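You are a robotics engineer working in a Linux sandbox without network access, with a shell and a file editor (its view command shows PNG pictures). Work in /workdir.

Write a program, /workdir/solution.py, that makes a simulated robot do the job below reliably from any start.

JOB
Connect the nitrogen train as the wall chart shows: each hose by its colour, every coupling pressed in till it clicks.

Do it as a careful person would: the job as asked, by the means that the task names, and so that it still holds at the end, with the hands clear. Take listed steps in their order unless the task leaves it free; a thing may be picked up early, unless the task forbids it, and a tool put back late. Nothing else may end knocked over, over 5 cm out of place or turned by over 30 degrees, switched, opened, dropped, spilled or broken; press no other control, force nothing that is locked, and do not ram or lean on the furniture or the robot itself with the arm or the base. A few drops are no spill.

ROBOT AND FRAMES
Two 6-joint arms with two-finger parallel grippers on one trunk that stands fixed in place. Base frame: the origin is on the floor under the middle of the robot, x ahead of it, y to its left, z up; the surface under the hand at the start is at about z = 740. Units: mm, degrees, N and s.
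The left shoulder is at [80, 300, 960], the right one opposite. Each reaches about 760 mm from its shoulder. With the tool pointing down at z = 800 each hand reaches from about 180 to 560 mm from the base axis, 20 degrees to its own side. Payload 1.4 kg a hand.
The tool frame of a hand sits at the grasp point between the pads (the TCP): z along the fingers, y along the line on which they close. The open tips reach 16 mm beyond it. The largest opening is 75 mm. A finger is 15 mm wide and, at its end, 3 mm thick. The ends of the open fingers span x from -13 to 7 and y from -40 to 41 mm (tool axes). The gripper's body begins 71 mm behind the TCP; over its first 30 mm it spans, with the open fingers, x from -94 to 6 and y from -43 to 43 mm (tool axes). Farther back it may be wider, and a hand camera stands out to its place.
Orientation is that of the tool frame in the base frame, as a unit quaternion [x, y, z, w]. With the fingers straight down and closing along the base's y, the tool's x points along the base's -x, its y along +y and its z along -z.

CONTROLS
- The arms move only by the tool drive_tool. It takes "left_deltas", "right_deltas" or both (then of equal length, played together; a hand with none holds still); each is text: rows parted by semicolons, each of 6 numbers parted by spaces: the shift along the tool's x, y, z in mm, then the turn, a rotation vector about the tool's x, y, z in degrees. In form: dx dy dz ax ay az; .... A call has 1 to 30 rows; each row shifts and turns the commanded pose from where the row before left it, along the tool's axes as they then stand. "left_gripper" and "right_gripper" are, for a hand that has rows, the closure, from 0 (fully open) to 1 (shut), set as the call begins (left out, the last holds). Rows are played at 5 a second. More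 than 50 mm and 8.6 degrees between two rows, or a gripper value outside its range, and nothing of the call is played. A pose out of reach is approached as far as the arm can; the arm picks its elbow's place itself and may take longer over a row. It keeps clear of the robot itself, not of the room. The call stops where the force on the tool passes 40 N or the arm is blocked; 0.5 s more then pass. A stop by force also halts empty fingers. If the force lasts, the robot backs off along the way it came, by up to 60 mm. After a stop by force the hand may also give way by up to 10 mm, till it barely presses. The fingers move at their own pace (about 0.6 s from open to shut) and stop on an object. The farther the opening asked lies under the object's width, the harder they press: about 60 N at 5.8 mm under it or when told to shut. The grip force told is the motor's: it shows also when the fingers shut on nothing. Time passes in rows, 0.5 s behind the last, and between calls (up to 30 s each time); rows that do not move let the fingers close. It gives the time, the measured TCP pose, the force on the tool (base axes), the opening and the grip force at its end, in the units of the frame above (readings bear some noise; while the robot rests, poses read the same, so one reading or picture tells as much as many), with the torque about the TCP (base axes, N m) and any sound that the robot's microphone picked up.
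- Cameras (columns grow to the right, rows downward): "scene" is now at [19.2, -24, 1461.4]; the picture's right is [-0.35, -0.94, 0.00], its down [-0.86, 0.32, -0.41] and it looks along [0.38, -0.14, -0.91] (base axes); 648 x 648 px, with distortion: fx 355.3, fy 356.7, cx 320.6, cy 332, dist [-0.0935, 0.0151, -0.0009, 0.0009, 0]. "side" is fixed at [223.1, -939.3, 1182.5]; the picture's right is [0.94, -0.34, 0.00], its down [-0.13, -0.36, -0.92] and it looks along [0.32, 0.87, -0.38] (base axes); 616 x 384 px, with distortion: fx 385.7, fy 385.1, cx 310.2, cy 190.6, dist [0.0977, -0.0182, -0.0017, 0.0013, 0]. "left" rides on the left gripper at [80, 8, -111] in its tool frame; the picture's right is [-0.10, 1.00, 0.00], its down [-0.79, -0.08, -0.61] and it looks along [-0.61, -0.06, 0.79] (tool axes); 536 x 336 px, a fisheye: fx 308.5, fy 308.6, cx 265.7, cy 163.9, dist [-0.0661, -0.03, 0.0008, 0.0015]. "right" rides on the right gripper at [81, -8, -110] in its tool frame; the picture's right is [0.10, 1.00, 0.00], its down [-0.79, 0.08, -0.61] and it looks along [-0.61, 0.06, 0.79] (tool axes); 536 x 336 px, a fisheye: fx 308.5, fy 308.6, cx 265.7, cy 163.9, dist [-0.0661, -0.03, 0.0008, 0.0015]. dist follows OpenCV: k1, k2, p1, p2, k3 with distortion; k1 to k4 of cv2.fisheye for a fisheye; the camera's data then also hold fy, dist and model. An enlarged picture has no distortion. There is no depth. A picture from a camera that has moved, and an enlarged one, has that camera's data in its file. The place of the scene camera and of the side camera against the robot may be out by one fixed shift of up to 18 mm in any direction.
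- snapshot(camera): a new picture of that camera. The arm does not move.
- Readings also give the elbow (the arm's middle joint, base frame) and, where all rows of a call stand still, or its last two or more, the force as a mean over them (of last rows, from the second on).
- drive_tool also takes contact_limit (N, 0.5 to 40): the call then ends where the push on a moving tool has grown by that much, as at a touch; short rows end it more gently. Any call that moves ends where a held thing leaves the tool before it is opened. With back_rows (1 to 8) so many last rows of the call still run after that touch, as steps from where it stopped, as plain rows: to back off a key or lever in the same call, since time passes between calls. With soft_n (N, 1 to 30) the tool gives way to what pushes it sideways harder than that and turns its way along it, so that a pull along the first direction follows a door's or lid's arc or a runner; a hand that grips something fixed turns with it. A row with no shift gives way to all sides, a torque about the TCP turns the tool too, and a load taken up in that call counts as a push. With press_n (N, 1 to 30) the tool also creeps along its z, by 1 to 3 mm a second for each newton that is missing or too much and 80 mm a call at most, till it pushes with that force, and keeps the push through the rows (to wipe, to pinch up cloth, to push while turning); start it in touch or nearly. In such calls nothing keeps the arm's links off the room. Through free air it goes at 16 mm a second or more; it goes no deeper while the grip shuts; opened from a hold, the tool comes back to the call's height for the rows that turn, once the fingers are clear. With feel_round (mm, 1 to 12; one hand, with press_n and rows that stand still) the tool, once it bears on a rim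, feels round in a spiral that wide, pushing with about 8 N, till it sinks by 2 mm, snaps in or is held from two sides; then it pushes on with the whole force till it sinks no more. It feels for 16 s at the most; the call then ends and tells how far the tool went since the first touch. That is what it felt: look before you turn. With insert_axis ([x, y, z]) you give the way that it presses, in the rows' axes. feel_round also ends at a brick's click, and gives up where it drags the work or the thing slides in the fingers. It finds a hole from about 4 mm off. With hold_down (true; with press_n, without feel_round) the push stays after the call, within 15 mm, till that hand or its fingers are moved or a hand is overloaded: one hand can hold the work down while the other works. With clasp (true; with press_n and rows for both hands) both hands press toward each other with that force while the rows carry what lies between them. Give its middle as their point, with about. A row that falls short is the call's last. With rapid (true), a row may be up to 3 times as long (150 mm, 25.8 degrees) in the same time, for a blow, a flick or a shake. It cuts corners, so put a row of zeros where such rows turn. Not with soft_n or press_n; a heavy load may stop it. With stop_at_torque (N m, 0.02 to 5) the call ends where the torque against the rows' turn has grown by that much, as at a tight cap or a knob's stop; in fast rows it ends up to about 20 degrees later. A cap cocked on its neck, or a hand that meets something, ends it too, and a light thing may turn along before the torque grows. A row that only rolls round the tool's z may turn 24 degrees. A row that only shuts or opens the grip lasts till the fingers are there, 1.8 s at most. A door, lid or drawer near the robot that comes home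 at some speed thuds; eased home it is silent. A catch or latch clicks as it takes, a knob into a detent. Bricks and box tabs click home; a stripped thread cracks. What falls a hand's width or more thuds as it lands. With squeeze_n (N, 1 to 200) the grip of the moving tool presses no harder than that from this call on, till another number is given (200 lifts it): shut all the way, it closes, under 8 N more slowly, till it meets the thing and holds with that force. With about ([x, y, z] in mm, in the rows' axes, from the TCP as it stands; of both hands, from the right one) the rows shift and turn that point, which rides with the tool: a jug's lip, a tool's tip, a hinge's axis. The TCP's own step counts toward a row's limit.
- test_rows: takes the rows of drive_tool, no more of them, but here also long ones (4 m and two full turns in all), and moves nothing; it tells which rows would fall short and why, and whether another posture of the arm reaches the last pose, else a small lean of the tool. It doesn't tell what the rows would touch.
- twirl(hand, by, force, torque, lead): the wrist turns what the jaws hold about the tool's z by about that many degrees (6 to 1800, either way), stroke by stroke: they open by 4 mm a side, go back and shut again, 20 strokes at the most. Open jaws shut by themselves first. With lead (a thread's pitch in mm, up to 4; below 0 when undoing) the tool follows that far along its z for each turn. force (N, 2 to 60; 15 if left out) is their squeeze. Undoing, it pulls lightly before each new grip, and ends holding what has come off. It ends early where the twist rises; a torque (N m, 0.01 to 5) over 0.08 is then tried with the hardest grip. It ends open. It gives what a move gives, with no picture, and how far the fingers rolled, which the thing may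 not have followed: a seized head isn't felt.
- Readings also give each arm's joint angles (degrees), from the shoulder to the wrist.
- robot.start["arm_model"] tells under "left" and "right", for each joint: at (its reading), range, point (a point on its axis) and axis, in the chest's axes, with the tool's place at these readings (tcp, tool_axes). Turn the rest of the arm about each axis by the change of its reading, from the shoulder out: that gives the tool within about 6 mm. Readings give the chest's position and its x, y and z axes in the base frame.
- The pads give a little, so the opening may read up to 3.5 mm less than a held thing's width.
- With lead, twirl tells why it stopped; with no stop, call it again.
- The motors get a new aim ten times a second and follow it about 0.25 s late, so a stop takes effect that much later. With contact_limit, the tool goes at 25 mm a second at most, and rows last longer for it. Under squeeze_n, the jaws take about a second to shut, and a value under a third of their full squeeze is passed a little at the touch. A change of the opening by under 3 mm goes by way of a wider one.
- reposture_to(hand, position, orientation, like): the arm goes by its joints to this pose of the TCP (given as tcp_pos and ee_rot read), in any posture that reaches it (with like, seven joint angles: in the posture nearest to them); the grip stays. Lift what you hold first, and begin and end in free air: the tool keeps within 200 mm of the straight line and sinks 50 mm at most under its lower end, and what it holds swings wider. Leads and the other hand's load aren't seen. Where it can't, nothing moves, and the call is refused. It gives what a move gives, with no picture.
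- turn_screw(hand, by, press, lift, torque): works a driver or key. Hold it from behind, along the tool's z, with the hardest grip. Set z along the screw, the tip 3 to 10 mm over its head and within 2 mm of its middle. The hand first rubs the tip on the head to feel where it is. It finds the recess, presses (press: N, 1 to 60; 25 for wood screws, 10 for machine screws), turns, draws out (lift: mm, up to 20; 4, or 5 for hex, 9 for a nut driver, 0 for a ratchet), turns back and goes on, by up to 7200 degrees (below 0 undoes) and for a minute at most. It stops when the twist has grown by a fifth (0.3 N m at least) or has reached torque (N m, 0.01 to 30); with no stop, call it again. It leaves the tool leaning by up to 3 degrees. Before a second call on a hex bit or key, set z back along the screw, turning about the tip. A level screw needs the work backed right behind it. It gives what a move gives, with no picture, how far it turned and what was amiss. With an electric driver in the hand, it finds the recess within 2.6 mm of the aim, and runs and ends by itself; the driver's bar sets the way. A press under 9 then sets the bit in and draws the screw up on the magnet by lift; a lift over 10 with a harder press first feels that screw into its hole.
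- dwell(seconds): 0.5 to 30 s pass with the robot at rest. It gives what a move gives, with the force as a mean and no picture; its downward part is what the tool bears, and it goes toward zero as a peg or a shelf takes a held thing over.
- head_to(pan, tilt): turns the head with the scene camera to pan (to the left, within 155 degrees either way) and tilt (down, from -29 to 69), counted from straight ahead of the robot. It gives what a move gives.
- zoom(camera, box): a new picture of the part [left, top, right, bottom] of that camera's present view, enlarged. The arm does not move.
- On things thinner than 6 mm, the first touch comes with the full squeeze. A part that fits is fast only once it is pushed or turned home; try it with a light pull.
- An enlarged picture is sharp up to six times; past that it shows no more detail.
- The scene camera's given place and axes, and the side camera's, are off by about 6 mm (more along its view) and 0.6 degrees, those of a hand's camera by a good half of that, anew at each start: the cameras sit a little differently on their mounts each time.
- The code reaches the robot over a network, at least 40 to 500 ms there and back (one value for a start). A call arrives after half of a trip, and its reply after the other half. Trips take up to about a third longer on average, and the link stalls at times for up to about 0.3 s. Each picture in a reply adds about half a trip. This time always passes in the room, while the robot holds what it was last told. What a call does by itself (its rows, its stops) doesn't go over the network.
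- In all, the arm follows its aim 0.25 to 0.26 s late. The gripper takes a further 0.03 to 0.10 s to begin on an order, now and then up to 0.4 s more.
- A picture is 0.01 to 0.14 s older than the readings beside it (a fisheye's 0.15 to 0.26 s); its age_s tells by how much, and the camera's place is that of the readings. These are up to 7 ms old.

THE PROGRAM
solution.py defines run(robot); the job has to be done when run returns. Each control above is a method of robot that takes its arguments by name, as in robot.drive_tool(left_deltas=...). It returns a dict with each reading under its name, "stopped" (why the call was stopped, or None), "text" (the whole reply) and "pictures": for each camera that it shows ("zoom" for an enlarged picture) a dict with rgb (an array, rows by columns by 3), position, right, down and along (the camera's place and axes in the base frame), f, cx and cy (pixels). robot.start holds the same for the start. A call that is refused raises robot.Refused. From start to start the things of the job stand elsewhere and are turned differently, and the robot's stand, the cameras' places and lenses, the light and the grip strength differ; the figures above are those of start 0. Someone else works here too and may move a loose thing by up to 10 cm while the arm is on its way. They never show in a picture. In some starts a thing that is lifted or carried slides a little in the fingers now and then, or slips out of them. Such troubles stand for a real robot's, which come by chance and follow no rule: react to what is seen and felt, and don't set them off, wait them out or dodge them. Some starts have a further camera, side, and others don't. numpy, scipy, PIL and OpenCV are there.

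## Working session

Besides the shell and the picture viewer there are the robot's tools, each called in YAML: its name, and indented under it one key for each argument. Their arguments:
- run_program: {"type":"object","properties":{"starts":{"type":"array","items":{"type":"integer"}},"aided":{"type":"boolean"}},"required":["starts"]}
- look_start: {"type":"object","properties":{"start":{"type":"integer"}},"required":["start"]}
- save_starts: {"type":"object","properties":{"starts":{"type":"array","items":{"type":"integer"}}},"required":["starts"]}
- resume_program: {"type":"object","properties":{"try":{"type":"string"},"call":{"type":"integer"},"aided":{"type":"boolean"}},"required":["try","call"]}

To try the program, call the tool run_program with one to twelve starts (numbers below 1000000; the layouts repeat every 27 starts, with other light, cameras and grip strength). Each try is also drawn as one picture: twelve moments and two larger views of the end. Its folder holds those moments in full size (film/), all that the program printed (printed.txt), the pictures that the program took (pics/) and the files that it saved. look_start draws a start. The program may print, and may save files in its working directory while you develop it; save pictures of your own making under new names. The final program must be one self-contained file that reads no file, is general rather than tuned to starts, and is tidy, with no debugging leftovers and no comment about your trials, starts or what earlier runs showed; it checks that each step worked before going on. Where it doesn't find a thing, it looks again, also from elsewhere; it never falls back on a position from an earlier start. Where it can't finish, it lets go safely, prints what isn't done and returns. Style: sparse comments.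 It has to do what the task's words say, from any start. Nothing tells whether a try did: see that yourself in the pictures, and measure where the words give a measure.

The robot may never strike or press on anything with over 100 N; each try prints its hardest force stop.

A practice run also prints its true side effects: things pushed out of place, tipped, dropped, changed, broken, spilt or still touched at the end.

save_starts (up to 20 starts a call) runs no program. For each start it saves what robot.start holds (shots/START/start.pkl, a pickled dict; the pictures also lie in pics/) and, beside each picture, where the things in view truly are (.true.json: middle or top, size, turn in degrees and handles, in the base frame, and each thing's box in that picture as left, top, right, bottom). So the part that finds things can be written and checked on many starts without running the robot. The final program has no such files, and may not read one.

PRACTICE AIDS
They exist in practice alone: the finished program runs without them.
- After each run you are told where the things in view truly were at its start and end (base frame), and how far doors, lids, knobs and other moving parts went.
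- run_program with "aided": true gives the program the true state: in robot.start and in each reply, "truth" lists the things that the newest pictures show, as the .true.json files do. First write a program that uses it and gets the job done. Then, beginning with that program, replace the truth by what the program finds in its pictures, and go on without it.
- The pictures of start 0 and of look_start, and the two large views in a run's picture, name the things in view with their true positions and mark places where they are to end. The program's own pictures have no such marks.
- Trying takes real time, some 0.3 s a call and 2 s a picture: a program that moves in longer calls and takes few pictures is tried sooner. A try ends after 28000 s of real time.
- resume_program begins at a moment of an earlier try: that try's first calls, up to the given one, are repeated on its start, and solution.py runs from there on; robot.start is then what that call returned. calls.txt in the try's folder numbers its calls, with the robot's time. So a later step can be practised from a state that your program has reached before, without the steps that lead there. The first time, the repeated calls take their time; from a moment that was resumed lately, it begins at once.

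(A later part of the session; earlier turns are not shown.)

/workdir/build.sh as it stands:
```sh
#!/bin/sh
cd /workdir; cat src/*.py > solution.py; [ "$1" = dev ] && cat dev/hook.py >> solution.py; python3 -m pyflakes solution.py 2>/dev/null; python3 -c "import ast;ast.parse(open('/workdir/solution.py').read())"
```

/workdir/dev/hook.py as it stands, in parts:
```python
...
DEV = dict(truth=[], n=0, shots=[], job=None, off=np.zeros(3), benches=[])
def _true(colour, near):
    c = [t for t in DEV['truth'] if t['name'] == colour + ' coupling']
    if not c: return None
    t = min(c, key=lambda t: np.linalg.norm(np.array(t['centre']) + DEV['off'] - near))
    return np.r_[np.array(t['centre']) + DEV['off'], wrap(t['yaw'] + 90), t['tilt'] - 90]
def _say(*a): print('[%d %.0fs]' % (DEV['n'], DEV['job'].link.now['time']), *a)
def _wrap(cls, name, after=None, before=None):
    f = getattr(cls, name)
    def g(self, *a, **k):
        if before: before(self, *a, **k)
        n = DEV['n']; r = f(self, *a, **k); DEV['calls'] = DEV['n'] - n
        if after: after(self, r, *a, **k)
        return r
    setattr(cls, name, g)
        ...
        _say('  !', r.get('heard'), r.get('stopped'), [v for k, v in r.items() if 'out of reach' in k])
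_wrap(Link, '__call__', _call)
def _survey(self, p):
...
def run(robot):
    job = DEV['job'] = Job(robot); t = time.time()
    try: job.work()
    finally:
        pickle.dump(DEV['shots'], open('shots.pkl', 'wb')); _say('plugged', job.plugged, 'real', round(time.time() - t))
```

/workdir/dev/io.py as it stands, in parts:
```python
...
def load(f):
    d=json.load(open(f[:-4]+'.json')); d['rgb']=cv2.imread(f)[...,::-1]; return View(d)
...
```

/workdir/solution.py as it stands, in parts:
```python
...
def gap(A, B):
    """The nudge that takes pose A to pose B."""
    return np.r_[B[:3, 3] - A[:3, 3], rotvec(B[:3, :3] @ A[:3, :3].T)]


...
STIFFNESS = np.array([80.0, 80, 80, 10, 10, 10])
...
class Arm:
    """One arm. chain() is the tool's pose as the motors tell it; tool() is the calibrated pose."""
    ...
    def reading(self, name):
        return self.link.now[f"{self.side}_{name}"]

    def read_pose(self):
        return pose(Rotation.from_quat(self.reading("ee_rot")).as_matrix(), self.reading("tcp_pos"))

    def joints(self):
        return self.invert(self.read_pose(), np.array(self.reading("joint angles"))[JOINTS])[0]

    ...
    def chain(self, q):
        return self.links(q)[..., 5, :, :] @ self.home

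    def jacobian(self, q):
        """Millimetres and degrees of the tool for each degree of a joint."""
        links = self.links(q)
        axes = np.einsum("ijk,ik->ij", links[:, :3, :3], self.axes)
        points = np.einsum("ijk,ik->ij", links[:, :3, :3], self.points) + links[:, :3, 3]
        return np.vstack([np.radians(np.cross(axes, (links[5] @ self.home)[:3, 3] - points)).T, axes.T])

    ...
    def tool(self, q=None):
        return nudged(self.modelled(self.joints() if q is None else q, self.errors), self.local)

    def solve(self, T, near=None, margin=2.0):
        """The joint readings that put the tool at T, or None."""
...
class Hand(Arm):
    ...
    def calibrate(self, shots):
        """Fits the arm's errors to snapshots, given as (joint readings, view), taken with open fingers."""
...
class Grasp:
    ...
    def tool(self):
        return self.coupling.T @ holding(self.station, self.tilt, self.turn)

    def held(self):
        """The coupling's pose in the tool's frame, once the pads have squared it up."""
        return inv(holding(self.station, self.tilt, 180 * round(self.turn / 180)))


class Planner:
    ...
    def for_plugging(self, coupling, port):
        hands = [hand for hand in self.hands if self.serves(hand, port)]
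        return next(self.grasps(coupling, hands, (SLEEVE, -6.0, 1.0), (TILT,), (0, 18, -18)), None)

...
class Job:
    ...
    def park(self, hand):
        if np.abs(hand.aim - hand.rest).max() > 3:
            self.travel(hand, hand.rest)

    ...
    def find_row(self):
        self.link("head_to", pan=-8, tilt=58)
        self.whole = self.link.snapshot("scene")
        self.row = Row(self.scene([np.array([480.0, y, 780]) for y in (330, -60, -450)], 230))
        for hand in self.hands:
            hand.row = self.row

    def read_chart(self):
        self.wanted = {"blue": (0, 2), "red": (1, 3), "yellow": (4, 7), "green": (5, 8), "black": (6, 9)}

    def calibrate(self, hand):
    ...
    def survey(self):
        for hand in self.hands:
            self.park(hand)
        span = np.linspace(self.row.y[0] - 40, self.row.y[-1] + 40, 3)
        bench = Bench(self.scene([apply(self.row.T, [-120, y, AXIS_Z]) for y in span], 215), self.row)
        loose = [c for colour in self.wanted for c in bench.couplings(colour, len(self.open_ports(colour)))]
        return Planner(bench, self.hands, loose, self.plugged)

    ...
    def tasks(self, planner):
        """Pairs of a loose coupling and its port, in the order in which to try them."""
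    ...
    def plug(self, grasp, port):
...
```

run_program:
  starts: [0,1]
  aided: true

```text
start 0: the program ran to its end; ended at 331 s after 358 calls; force stops 1, the hardest at 40 N; side effects: none; picture: runs/016_start0/film.png
truly, at the start (base frame, mm): blue hose middle [230.0, 51.0, 743.0]; blue coupling middle [332.0, 77.0, 747.0], turned -90.0 degrees; blue coupling middle [332.0, 27.0, 747.0], turned -89.0 degrees; red hose middle [329.0, 166.0, 743.0]; red coupling middle [434.0, 165.0, 747.0], turned -105.0 degrees; red coupling middle [421.0, 116.0, 747.0], turned -105.0 degrees; yellow hose middle [261.0, -318.0, 743.0]; yellow coupling middle [346.0, -256.0, 747.0], turned -68.0 degrees; yellow coupling middle [364.0, -303.0, 747.0], turned -68.0 degrees; green hose middle [301.0, -46.0, 743.0]; green coupling middle [404.0, -68.0, 747.0], turned -116.0 degrees; green coupling middle [381.0, -113.0, 747.0], turned -116.0 degrees; black hose middle [287.0, -476.0, 743.0]; black coupling middle [366.0, -407.0, 747.0], turned -63.0 degrees; black coupling middle [389.0, -452.0, 747.0], turned -62.0 degrees
truly, at the end (base frame, mm): blue hose middle [234.0, 47.0, 743.0]; blue coupling middle [337.0, 54.0, 747.0], turned -98.0 degrees; blue coupling middle [332.0, 27.0, 747.0], turned -89.0 degrees; red hose middle [357.0, 51.0, 769.0]; red coupling middle [448.0, 161.0, 782.0], turned -88.0 degrees; red coupling middle [448.0, -56.0, 782.0], turned -91.0 degrees; yellow hose middle [340.0, -288.0, 754.0]; yellow coupling middle [436.0, -220.0, 747.0], turned -72.0 degrees; yellow coupling middle [447.0, -326.0, 782.0], turned -92.0 degrees; green hose middle [289.0, -74.0, 743.0]; green coupling middle [405.0, -69.0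, 747.0], turned -107.0 degrees; green coupling middle [343.0, -193.0, 747.0], turned -145.0 degrees; black hose middle [287.0, -476.0, 743.0]; black coupling middle [366.0, -407.0, 747.0], turned -63.0 degrees; black coupling middle [389.0, -452.0, 747.0], turned -62.0 degrees; funnel middle [-60.0, 690.0, 962.0], turned -160.0 degrees
(130,69,-6|0.82) blu(135,41,-2|0.81) yel(77,-121,52|0.99) yel(6,-325,-2|0.91) gre(60,-52,-18|0.97) gre(124,-173,-60|0.87) bla(78,-439,24|0.95) bla(101,-395,28|0.95)
[246 228s] PLUG right yellow y-121 st-3 tilt44 turn0 open32 clutter0 4
[248 237s]    locate 3 [ 1.1 -1.6  0.3  0.1 -0.  -0.1]
[251 240s]    settle True 1 [ 2.4 -0.5  2.6] [ 0.4 -0.2  0.2]
[252 242s]    settle True 0 [1.2 0.2 0.2] [ 0.1 -0.6  0.1]
[253 244s]    grip 0 15.1 F [0.6, -1.4, 1.4] true-nominal [-0.8  0.7  1.3] yaw -0 pitch 8
[255 247s]    locate 3 [-0.9  0.6  0.3 -0.1 -0.   0.1]
[263 254s]    settle True 6 [-0.5 -0.5  1. ] [ 0.2 -0.3  0.9] true-nominal [-1.9  0.3  0.2] yaw 0 pitch 8
[272 266s]   ! None stopped in row 2 (right hand): the arm was blocked; the commanded pose is now the measured one []
the right arm: stopped in row 2 (right hand): the arm was blocked; the commanded pose is now the measured one
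[273 268s]    grip 32 32.1 F [-0.5, 0.6, 0.1]
[278 274s] SURVEY 6 blu(130,69,-6|0.81) blu(135,42,2|0.78) yel(40,-182,32|0.98) yel(6,-325,-4|0.91) gre(120,-174,-56|0.98) gre(60,-52,-14|0.97) bla(78,-439,24|0.95) bla(101,-395,26|0.95)
[298 274s] PLUG right yellow y-182 st-3 tilt44 turn0 open32 clutter0 4
[300 284s]    locate 3 [ 0.6 -0.2 -0.3  0.  -0.  -0.1]
[310 293s]    settle False 8 [11.8  2.4  6.9] [ 0.7 -4.7 -1.9]
[319 302s]    settle False 8 [16.9  2.8 10.8] [ 1.2 -6.5 -1.9]
[320 304s]    grip 0 0.0 F [-0.3, -0.8, 2.5] true-nominal [-24.7 -22.1 -13.8] yaw -13 pitch -7
the fingers closed to 0.0 mm
[321 305s]    grip 32 32.0 F [0.6, 0.3, 1.0]
[326 312s] SURVEY 7 blu(135,42,0|0.82) blu(130,69,-6|0.81) yel(29,-207,18|0.97) yel(6,-325,-4|0.91) gre(120,-174,-56|0.98) gre(60,-52,-14|0.97) bla(78,-439,24|0.95) bla(101,-395,26|0.94)
[348 312s] PLUG right yellow y-207 st-3 tilt44 turn0 open32 clutter0 4
[350 321s]    locate 3 [ 0.3  0.   0.1  0.1 -0.  -0.1]
[352 323s]   ! None stopped in row 4 (right hand): the force on the tool passed its limit at 40 N (the readings are from after the stop); the commanded pose is now the measured one []
the right arm: stopped in row 4 (right hand): the force on the tool passed its limit at 40 N (the readings are from after the stop); the commanded pose is now the measured one
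[353 324s]    grip 32 32.0 F [1.1, 0.0, -1.5]
[358 330s] SURVEY 8 blu(135,42,0|0.82) blu(130,69,-6|0.81) yel(29,-207,18|0.97) yel(6,-325,-4|0.91) gre(120,-174,-56|0.98) gre(60,-52,-14|0.97) bla(101,-395,26|0.95) bla(78,-439,24|0.95)
[358 330s] plugged {3: 'red', 1: 'red'} real 469

start 1: the program crashed; ended at 37 s after 32 calls; force stops 0; side effects: none; picture: runs/016_start1/film.png
truly, at the start (base frame, mm): blue hose middle [350.0, 27.0, 745.0]; blue coupling middle [427.0, 89.0, 747.0], turned -67.0 degrees; blue coupling middle [457.0, 52.0, 748.0], turned -66.0 degrees; red hose middle [377.0, 196.0, 743.0]; red coupling middle [457.0, 264.0, 747.0], turned -64.0 degrees; red coupling middle [479.0, 220.0, 747.0], turned -63.0 degrees; yellow hose middle [317.0, -224.0, 743.0]; yellow coupling middle [419.0, -212.0, 747.0], turned -98.0 degrees; yellow coupling middle [418.0, -262.0, 747.0], turned -99.0 degrees; green hose middle [354.0, 9.0, 745.0]; green coupling middle [463.0, -26.0, 747.0], turned -117.0 degrees; green coupling middle [412.0, -75.0, 747.0], turned -129.0 degrees; black hose middle [343.0, -354.0, 743.0]; black coupling middle [452.0, -347.0, 747.0], turned -98.0 degrees; black coupling middle [436.0, -394.0, 747.0], turned -99.0 degrees
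truly, at the end (base frame, mm): blue hose middle [350.0, 27.0, 745.0]; blue coupling middle [427.0, 89.0, 747.0], turned -67.0 degrees; blue coupling middle [457.0, 52.0, 748.0], turned -66.0 degrees; red hose middle [377.0, 196.0, 743.0]; red coupling middle [457.0, 264.0, 747.0], turned -64.0 degrees; red coupling middle [479.0, 220.0, 747.0], turned -63.0 degrees; yellow hose middle [317.0, -224.0, 743.0]; yellow coupling middle [419.0, -212.0, 747.0], turned -98.0 degrees; yellow coupling middle [418.0, -262.0, 747.0], turned -99.0 degrees; green hose middle [354.0, 9.0, 745.0]; green coupling middle [463.0, -26.0, 747.0], turned -117.0 degrees; green coupling middle [412.0, -75.0, 747.0], turned -129.0 degrees; black hose middle [343.0, -354.0, 743.0]; black coupling middle [452.0, -347.0, 747.0], turned -98.0 degrees; black coupling middle [436.0, -394.0, 747.0], turned -99.0 degrees
[19 20s] calib left True 6 [5, 4, 8, 5, 5, 4] [ -0.6   0.8   0.5  -2.6   2.2   1.  -14.   -2.5   2.7 -11.1   1.4   5.4  -6.8   3.2 -12.3  -0.2   0.3  -1.2]
[32 37s] calib right False 6 [] [0. 0. 0. 0. 0. 0. 0. 0. 0. 0. 0. 0. 0. 0. 0. 0. 0. 0.]
[32 37s] plugged {} real 54
Traceback (most recent call last):
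  File "solution.py", line 1022, in run
    try: job.work()
         ~~~~~~~~^^
  File "solution.py", line 940, in work
    self.calibrate(hand)
    ~~~~~~~~~~~~~~^^^^^^
  File "solution.py", line 828, in calibrate
    raise Trouble(f"the {hand.side} hand's camera could not be calibrated")
<run_path>.Trouble: the right hand's camera could not be calibrated
```

```bash
cd /workdir; head -90 runs/016_start0/printed.txt | cut -c1-230
```

```text
[19 21s] calib left True 6 [4, 3, 7, 5, 4, 4] [-0.   0.3  1.1 -0.2 -0.1  2.5 12.  17.5  5.7 -1.7 -1.  -1.9  0.3 -1.9  3.7  0.2 -0.1  0. ]
[32 41s] calib right True 6 [4, 4, 8, 5, 5, 4] [ 0.1 -0.1  1.   4.1  0.2  0.4 26.8 14.5 -3.  -4.4  0.8 -4.   1.8  4.3 -1.2  0.2  0.1 -0.2]
[36 46s] scene offset [ 5.  15.1  0. ]
[36 46s] SURVEY 1 blu(135,42,0|0.99) blu(135,92,2|0.99) red(32,182,-14|0.98) red(44,133,-14|0.98) yel(121,-244,24|0.99) yel(101,-290,22|0.99) gre(83,-96,-26|0.98) gre(61,-51,-24|0.97) bla(101,-395,26|0.95) bla(77,-439,24|0.95)
[63 46s] PLUG left red y133 st-3 tilt44 turn0 open32 clutter0 3
[65 58s]    locate 5 [ 0.3  0.2 -0.  -0.1 -0.   0. ]
[68 60s]    settle True 1 [ 0.4 -0.3  1.6] [-0.2 -0.4 -0.4]
[69 62s]    settle True 0 [-1.4  1.5  0.2] [ 0.1  0.1 -0.1]
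[70 63s]    grip 0 15.0 F [-1.9, 1.3, 1.3] true-nominal [-1.9 -0.1 -1.1] yaw 0 pitch -0
[72 67s]    locate 7 [-0.1 -0.3 -0.1  0.1  0.  -0.3]
[75 70s]    settle True 1 [-0.7  1.1  0.5] [ 0.2 -0.  -0. ] true-nominal [-1.9  0.3 -0.5] yaw 0 pitch -0
[81 78s]   ! snap None []
[82 81s]    press 3N:4.9/2 6N:7.8/3 9N:11.6/7 12N:14.4/8 15N:19.6/12 0N:14.5/12 [-1.3 -0.2  0.6 -0.4  0.2 -0.1]
[83 82s]    grip 30 30.0 F [-1.1, 1.2, -1.1]
[88 90s] SURVEY 2 blu(135,42,0|0.99) blu(130,71,-4|0.92) red(68,121,46|0.98) yel(121,-244,24|0.99) yel(101,-290,22|0.99) gre(83,-96,-26|0.98) gre(62,-51,-28|0.74) bla(77,-439,24|0.95) bla(101,-395,26|0.95)
[88 90s] PLUG left red y121 st-3 tilt44 turn0 open32 clutter0 1
[91 99s]    locate 2 [-0.1 -0.1  0.2 -0.1 -0.   0. ]
[93 101s]    settle True 0 [0.1 0.7 2.7] [-0.3 -0.1 -0. ]
[95 103s]    settle True 1 [-0.5  0.2  1. ] [-0.3  0.7 -0.2]
[96 105s]    grip 0 15.0 F [0.0, -1.3, -0.3] true-nominal [-1.4 -1.  -0.2] yaw -1 pitch 4
[98 108s]    locate 2 [-0.1 -1.5  0.  -0.1 -0.  -0. ]
[100 110s]    settle True 0 [-1.4 -0.1  0.5] [-0.2  0.2 -0.1] true-nominal [-0.8  0.5  0.5] yaw 0 pitch 2
[107 120s]   ! snap None []
[108 124s]    press 3N:3.1/2 6N:4.4/3 9N:8.6/6 12N:11.4/8 15N:14.1/10 18N:17.7/12 0N:12.6/12 [-0.5 -0.7  0.6 -0.2  0.3  0. ]
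[109 126s]    grip 30 30.0 F [-0.9, 0.0, 1.0]
[114 132s] SURVEY 3 blu(130,69,-6|0.81) blu(135,41,-2|0.81) yel(121,-244,24|0.99) yel(101,-290,22|0.99) gre(83,-96,-26|0.98) gre(61,-52,-28|0.96) bla(78,-439,24|0.95) bla(101,-395,28|0.95)
[134 132s] PLUG right yellow y-244 st-3 tilt44 turn0 open32 clutter0 4
[136 141s]    locate 4 [-0.1 -2.4 -0.7  0.1  0.1 -0.2]
[138 142s]    settle True 0 [-0.9  1.1  0.4] [-0.1  0.1  0. ]
[139 144s]    settle True 0 [-1.8  0.2 -0.9] [0.  0.2 0.2]
[140 145s]    grip 0 15.0 F [-0.8, 0.5, 1.0] true-nominal [1.  1.3 1. ] yaw -0 pitch -1
[142 149s]    locate 4 [-0.7  0.5 -0.2 -0.1  0.   0.1]
[150 156s]    settle True 6 [-2.3  0.1 -0.7] [-0.2  0.6  0.2] true-nominal [-1.2  0.5 -0.6] yaw -0 pitch 1
[157 166s]   ! None stopped in row 3 (right hand): the arm was blocked; the commanded pose is now the measured one []
the right arm: stopped in row 3 (right hand): the arm was blocked; the commanded pose is now the measured one
[158 168s]    grip 32 32.0 F [0.6, 1.5, -0.6]
[163 174s] SURVEY 4 blu(130,69,-6|0.81) blu(135,41,-2|0.81) yel(97,-232,-50|0.96) yel(31,-94,2|0.95) gre(84,-97,-30|0.97) gre(61,-52,-28|0.96) bla(77,-439,24|0.95) bla(101,-395,26|0.94)
[182 174s] PLUG right yellow y-232 st-3 tilt44 turn0 open32 clutter0 7
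[184 182s]    locate 4 [-0.   0.4  0.3  0.1 -0.  -0. ]
[194 191s]    settle False 8 [7.6 3.1 2.8] [-0.1 -2.4 -1.1]
[203 200s]    settle False 8 [8.5 2.7 2.9] [ 0.4 -2.3 -0.6]
[204 202s]    grip 0 15.0 F [-0.7, 0.4, 1.4] true-nominal [-4.3 -0.1 -3.5] yaw 1 pitch -1
[206 205s]    locate 4 [-0.7  0.6 -0.1  0.   0.   0. ]
[216 214s]    settle False 8 [6.7 2.5 7.5] [-0.8 -2.8 -2. ] true-nominal [-2.7 -2.  -2.1] yaw -1 pitch -6
[221 222s]   ! None stopped in row 4 (right hand): the arm was blocked; the commanded pose is now the measured one []
the right arm: stopped in row 4 (right hand): the arm was blocked; the commanded pose is now the measured one
[222 223s]    grip 32 32.0 F [0.0, 0.6, 0.5]
[227 228s] SURVEY 5 blu(130,69,-6|0.82) blu(135,41,-2|0.81) yel(77,-121,52|0.99) yel(6,-325,-2|0.91) gre(60,-52,-18|0.97) gre(124,-173,-60|0.87) bla(78,-439,24|0.95) bla(101,-395,28|0.95)
[246 228s] PLUG right yellow y-121 st-3 tilt44 turn0 open32 clutter0 4
[248 237s]    locate 3 [ 1.1 -1.6  0.3  0.1 -0.  -0.1]
[251 240s]    settle True 1 [ 2.4 -0.5  2.6] [ 0.4 -0.2  0.2]
[252 242s]    settle True 0 [1.2 0.2 0.2] [ 0.1 -0.6  0.1]
[253 244s]    grip 0 15.1 F [0.6, -1.4, 1.4] true-nominal [-0.8  0.7  1.3] yaw -0 pitch 8
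[255 247s]    locate 3 [-0.9  0.6  0.3 -0.1 -0.   0.1]
[263 254s]    settle True 6 [-0.5 -0.5  1. ] [ 0.2 -0.3  0.9] true-nominal [-1.9  0.3  0.2] yaw 0 pitch 8
[272 266s]   ! None stopped in row 2 (right hand): the arm was blocked; the commanded pose is now the measured one []
the right arm: stopped in row 2 (right hand): the arm was blocked; the commanded pose is now the measured one
[273 268s]    grip 32 32.1 F [-0.5, 0.6, 0.1]
[278 274s] SURVEY 6 blu(130,69,-6|0.81) blu(135,42,2|0.78) yel(40,-182,32|0.98) yel(6,-325,-4|0.91) gre(120,-174,-56|0.98) gre(60,-52,-14|0.97) bla(78,-439,24|0.95) bla(101,-395,26|0.95)
[298 274s] PLUG right yellow y-182 st-3 tilt44 turn0 open32 clutter0 4
[300 284s]    locate 3 [ 0.6 -0.2 -0.3  0.  -0.  -0.1]
[310 293s]    settle False 8 [11.8  2.4  6.9] [ 0.7 -4.7 -1.9]
[319 302s]    settle False 8 [16.9  2.8 10.8] [ 1.2 -6.5 -1.9]
[320 304s]    grip 0 0.0 F [-0.3, -0.8, 2.5] true-nominal [-24.7 -22.1 -13.8] yaw -13 pitch -7
the fingers closed to 0.0 mm
[321 305s]    grip 32 32.0 F [0.6, 0.3, 1.0]
[326 312s] SURVEY 7 blu(135,42,0|0.82) blu(130,69,-6|0.81) yel(29,-207,18|0.97) yel(6,-325,-4|0.91) gre(120,-174,-56|0.98) gre(60,-52,-14|0.97) bla(78,-439,24|0.95) bla(101,-395,26|0.94)
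[348 312s] PLUG right yellow y-207 st-3 tilt44 turn0 open32 clutter0 4
[350 321s]    locate 3 [ 0.3  0.   0.1  0.1 -0.  -0.1]
[352 323s]   ! None stopped in row 4 (right hand): the force on the tool passed its limit at 40 N (the readings are from after the stop); the commanded pose is now the measured one []
the right arm: stopped in row 4 (right hand): the force on the tool passed its limit at 40 N (the readings are from after the stop); the commanded pose is now the measured one
[353 324s]    grip 32 32.0 F [1.1, 0.0, -1.5]
[358 330s] SURVEY 8 blu(135,42,0|0.82) blu(130,69,-6|0.81) yel(29,-207,18|0.97) yel(6,-325,-4|0.91) gre(120,-174,-56|0.98) gre(60,-52,-14|0.97) bla(101,-395,26|0.95) bla(78,-439,24|0.95)
[358 330s] plugged {3: 'red', 1: 'red'} real 469
```

```bash
cd /workdir; python3 - <<'EOF'
import cv2,glob,numpy as np
f=sorted(glob.glob('runs/016_start0/bench*.jpg'))
im=[cv2.resize(cv2.imread(x)[:280,100:1000],(800,249)) for x in f]
im=[np.clip(i*1.4,0,255).astype(np.uint8) for i in im]
cv2.imwrite('v/a.png',np.vstack([np.hstack(im[i:i+2]) for i in range(0,8,2)]))
EOF
```

```text
(no output)
```

View /workdir/v/a.png

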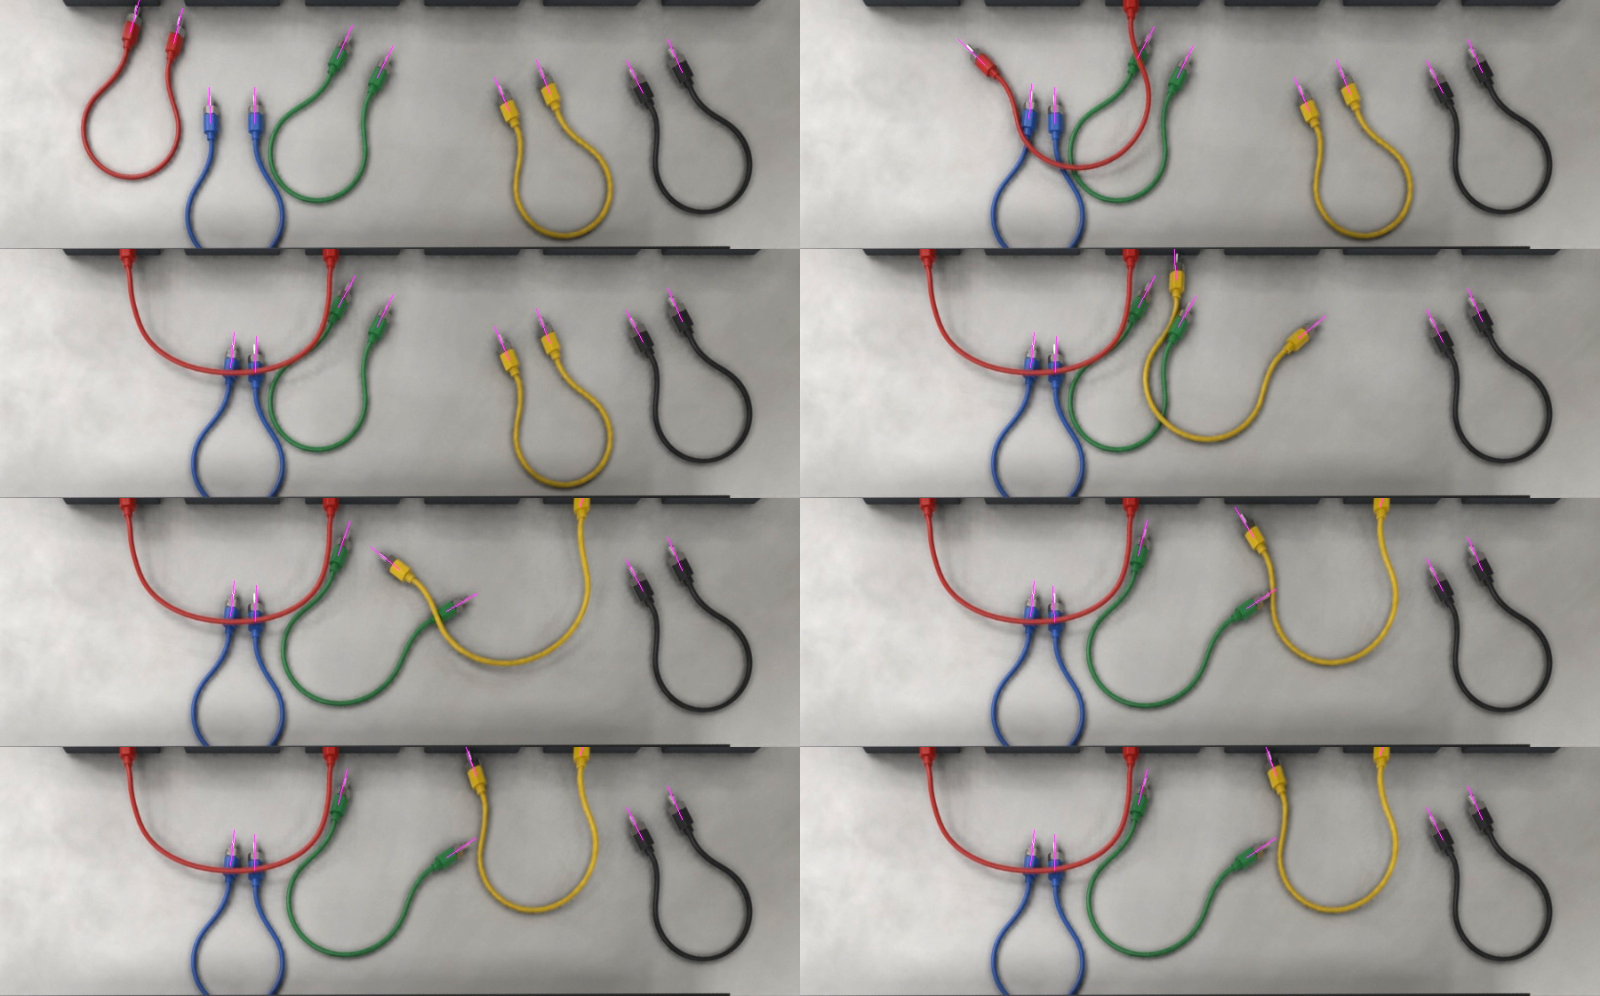

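```bash
cd /workdir
python3 - <<'EOF'
s=open('dev/hook.py').read()
s=s.replace("_wrap(Link, '__call__', _call)","""def _state(self, name, **k):
    j = DEV['job']
    hands = [{a: (list(b) if a == 'sightings' else b) for a, b in h.__dict__.items() if a not in ('link', 'row', 'whole')} for h in j.hands]
    g = DEV.get('g')
    DEV.setdefault('states', {})[DEV['n']] = dict(hands=hands, row=j.row and dict(j.row.__dict__), off=DEV['off'],
        job={a: (b.copy() if hasattr(b, 'copy') else b) for a, b in j.__dict__.items() if a not in ('link', 'hands', 'row', 'whole', 'busy')},
        whole=getattr(j, 'whole', None) and j.whole.__dict__,
        g=g and dict(g.__dict__, hand=g.hand.side, coupling=dict(g.coupling.__dict__)))
def _make(cls, d):
    o = cls.__new__(cls); o.__dict__.update(d); return o
def restore(robot, run, n):
    st = pickle.load(open('/workdir/shots/%d/start.pkl' % (int(run.split('start')[1]) % 27), 'rb'))
    S = pickle.load(open('/workdir/runs/%s/states.pkl' % run, 'rb'))[n]
    now = robot.start; job = DEV['job'] = Job(type('R', (), dict(start=st))); job.link.robot, job.link.now = robot, now
    job.__dict__.update(S['job']); job.row = _make(Row, S['row']); job.whole = _make(View, S['whole']); DEV['n'] = n; DEV['off'] = S['off']; DEV['benches'].append(0)
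    DEV['truth'] = now.get('truth', [])
    for h, d in zip(job.hands, S['hands']): h.__dict__.update(d); h.row = job.row
    if S['g']: DEV['g'] = _make(Grasp, dict(S['g'], hand=job.hands[S['g']['hand'] == 'right'], coupling=_make(Coupling, S['g']['coupling'])))
    return job
_wrap(Link, '__call__', _call, _state)""")
s=s.replace("pickle.dump(DEV['shots'], open('shots.pkl', 'wb'));","pickle.dump(DEV['shots'], open('shots.pkl', 'wb')); pickle.dump(DEV['states'], open('states.pkl', 'wb'));")
open('dev/hook.py','w').write(s)
EOF
cat > dev/x1.py <<'EOF'
def run(robot):
    job = DEV['job'] = Job(robot)
    try:
        for hand in job.hands: job.park(hand)
        job.find_row(); job.read_chart(); hand = job.hands[1]; job.calibrate(hand)
        P = job.survey(); c, port = [t for t in job.tasks(P) if t[1] == 4][0]; g = DEV['g'] = P.for_plugging(c, port)
        def trace(self, T, F, step=8):
            try: press(self, T, F, step)
            finally:
                B = self.tool() @ g.held(); t = _true(g.coupling.colour, B[:3, 3]); q = self.solve(T, self.joints(), 0)
                aim = q + np.degrees(np.degrees(self.jacobian(q)[:3].T @ F) / 1000 / STIFFNESS); e = gap(self.read_pose(), self.chain(aim))
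                _say('F', F.round(), 'depth', t[:3] - job.row.ports[port] + [24.5, 0, 0], t[3:], 'err %.0f %.0f' % tuple(np.linalg.norm(e.reshape(2, 3), axis=1)), aim - self.joints(), self.reading('force'), gap(T, self.tool()))
        press = Arm.press; Arm.press = trace
        try: job.plug(g, port)
        except Trouble as e: print(e, job.link.now['text'])
    finally: pickle.dump(DEV['states'], open('states.pkl', 'wb'))
EOF
./build.sh dev; cat dev/x1.py >> solution.py
```

```text
(no output)
```

run_program:
  starts: [0]
  aided: true

```text
start 0: the program ran to its end; ended at 59 s after 50 calls; force stops 0; side effects: train yellow hose a is still touched; picture: runs/017_start0/film.png
truly, at the start (base frame, mm): blue hose middle [230.0, 51.0, 743.0]; blue coupling middle [332.0, 77.0, 747.0], turned -90.0 degrees; blue coupling middle [332.0, 27.0, 747.0], turned -89.0 degrees; red hose middle [329.0, 166.0, 743.0]; red coupling middle [434.0, 165.0, 747.0], turned -105.0 degrees; red coupling middle [421.0, 116.0, 747.0], turned -105.0 degrees; yellow hose middle [261.0, -318.0, 743.0]; yellow coupling middle [346.0, -256.0, 747.0], turned -68.0 degrees; yellow coupling middle [364.0, -303.0, 747.0], turned -68.0 degrees; green hose middle [301.0, -46.0, 743.0]; green coupling middle [404.0, -68.0, 747.0], turned -116.0 degrees; green coupling middle [381.0, -113.0, 747.0], turned -116.0 degrees; black hose middle [287.0, -476.0, 743.0]; black coupling middle [366.0, -407.0, 747.0], turned -63.0 degrees; black coupling middle [389.0, -452.0, 747.0], turned -62.0 degrees
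truly, at the end (base frame, mm): blue hose middle [230.0, 51.0, 743.0]; blue coupling middle [332.0, 77.0, 747.0], turned -90.0 degrees; blue coupling middle [332.0, 27.0, 747.0], turned -89.0 degrees; red hose middle [329.0, 166.0, 743.0]; red coupling middle [434.0, 165.0, 747.0], turned -105.0 degrees; red coupling middle [421.0, 116.0, 747.0], turned -105.0 degrees; yellow hose middle [306.0, -135.0, 753.0]; yellow coupling middle [431.0, -108.0, 774.0], turned -90.0 degrees; yellow coupling middle [364.0, -245.0, 747.0], turned -137.0 degrees; green hose middle [301.0, -46.0, 743.0]; green coupling middle [404.0, -68.0, 747.0], turned -116.0 degrees; green coupling middle [381.0, -113.0, 747.0], turned -116.0 degrees; black hose middle [287.0, -476.0, 743.0]; black coupling middle [366.0, -407.0, 747.0], turned -63.0 degrees; black coupling middle [389.0, -452.0, 747.0], turned -62.0 degrees; funnel middle [-60.0, 690.0, 962.0], turned -160.0 degrees
 yel(102,-290,20|0.99) gre(83,-96,-26|0.98) gre(61,-51,-24|0.98) bla(101,-395,26|0.96) bla(78,-439,24|0.95)
[24 26s] PLUG right yellow y-244 st-3 tilt44 turn0 open32 clutter0 4
[26 31s]    locate 5 [ 0.1 -1.7 -0.2  0.1  0.  -0.2]
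[28 33s]    settle True 0 [-1.4 -0.7  0.4] [0.1 0.3 0. ]
[37 41s]    settle False 8 [-0.7 -0.4  3.6] [-0.2 -1.2  0.1]
[38 43s]    grip 0 15.7 F [-5.2, -0.9, 9.0] true-nominal [ 2.3  5.3 -4.2] yaw -2 pitch -1
[40 46s]    locate 4 [-0.3  0.5  0.1 -0.  -0.   0.1]
[44 50s]    settle True 2 [0.5 0.1 0.5] [-0.3 -0.4  0.1] true-nominal [ 1.   3.2 -3.3] yaw -1 pitch -0
[46 53s] F [ 3. -0.  0.] depth [ 0.5  3.3 -5. ] [ 0. -1.] err 22 4 [-0.3 -0.4 -0.9 -2.6  1.   0.4] [-2.2, 1.5, -0.4] [-0.6 -2.5 -1.3 -0.5  0.1  0.1]
[47 54s] F [ 6. -0.  0.] depth [ 0.5  3.3 -5. ] [ 0. -1.] err 41 8 [-0.7 -0.5 -1.7 -5.3  2.   0.2] [-5.7, -0.4, -0.6] [-0.4 -2.8 -0.8 -0.4 -0.  -0.2]
[48 56s] F [ 9. -0.  0.] depth [ 0.5  3.3 -5. ] [ 0. -1.] err 61 12 [-1.1 -0.6 -2.7 -7.9  2.9  0. ] [-10.4, -2.1, -1.9] [-0.6 -3.8 -0.4 -0.4 -0.2 -0.5]
[49 57s] F [12. -0.  0.] depth [ 0.5  3.3 -5. ] [ 0. -1.] err 80 16 [ -1.5  -0.7  -3.6 -10.5   4.    0.1] [-12.2, -0.4, 0.3] [-0.7 -4.3  0.3 -0.4 -0.4 -0.5]
[50 59s]   ! None stopped in row 3 (right hand): the arm was blocked; the commanded pose is now the measured one []
[50 59s] F [15. -0.  0.] depth [-6.5  0.3 -9. ] [ 0. -3.] err 112 23 [ -2.3  -1.2  -4.2 -16.    6.1  -0.4] [-0.2, -0.3, -0.5] [-10.5  -5.3  -5.3  -1.    2.3   0.1]
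the right arm: stopped in row 3 (right hand): the arm was blocked; the commanded pose is now the measured one time: 58.7
left_tcp_pos: [209.2, 460.4, 1019.0]
left_ee_rot: [-0.402, 0.915, 0.019, 0.038]
left_force: [0.7, 0.1, 0.8]
left_wrist_torque: [-0.01, 0.02, -0.01]
left_gripper_width: 75.0
left_gripper_force: 0.0
left_joint angles: [-47.0, -5.8, 0.0, 100.6, 80.3, 90.2, 0.5]
left_elbow: [55.0, 295.0, 1223.0]
right_tcp_pos: [425.9, -98.6, 792.9]
right_ee_rot: [0.0, 0.921, 0.013, 0.388]
right_force: [-0.2, -0.3, -0.5]
right_wrist_torque: [0.0, 0.07, 0.03]
right_gripper_width: 15.6
right_gripper_force: 59.5
right_joint angles: [35.4, 26.5, 0.0, 129.4, -16.5, 113.3, 26.7]
right_elbow: [172.0, -220.1, 1195.9]
right joints allow a turn about the tool's z of: [90.0, -150.0]
chest position: [0.1, 0.0, 960.1]
chest axes: [[1.0, 0.0, 0.0], [0.0, 1.0, 0.0], [0.0, 0.0, 1.0]]
head pan, tilt: [-8.0, 57.9]
stops so far: 1
stopped in row 3 (right hand): the arm was blocked; the commanded pose is now the measured one
```

```bash
cd /workdir; wc -l src/*.py dev/*.py; cat build.sh
```

```text
  117 src/a_geom.py
   73 src/b_row.py
  104 src/c_bench.py
  210 src/d_arm.py
  109 src/e_hand.py
  154 src/g_plan.py
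  190 src/h_job.py
   93 dev/base.py
   20 dev/e1.py
   23 dev/e2.py
   24 dev/e3.py
   23 dev/e4.py
   23 dev/e5.py
   17 dev/e6.py
   22 dev/e7.py
   18 dev/e8.py
   86 dev/hook.py
   13 dev/io.py
   16 dev/stiff.py
   20 dev/t1.py
   42 dev/t2.py
   26 dev/t3.py
   11 dev/t4.py
   13 dev/t5.py
   16 dev/x1.py
 1463 total
#!/bin/sh
cd /workdir; cat src/*.py > solution.py; [ "$1" = dev ] && cat dev/hook.py >> solution.py; python3 -m pyflakes solution.py 2>/dev/null; python3 -c "import ast;ast.parse(open('/workdir/solution.py').read())"
```

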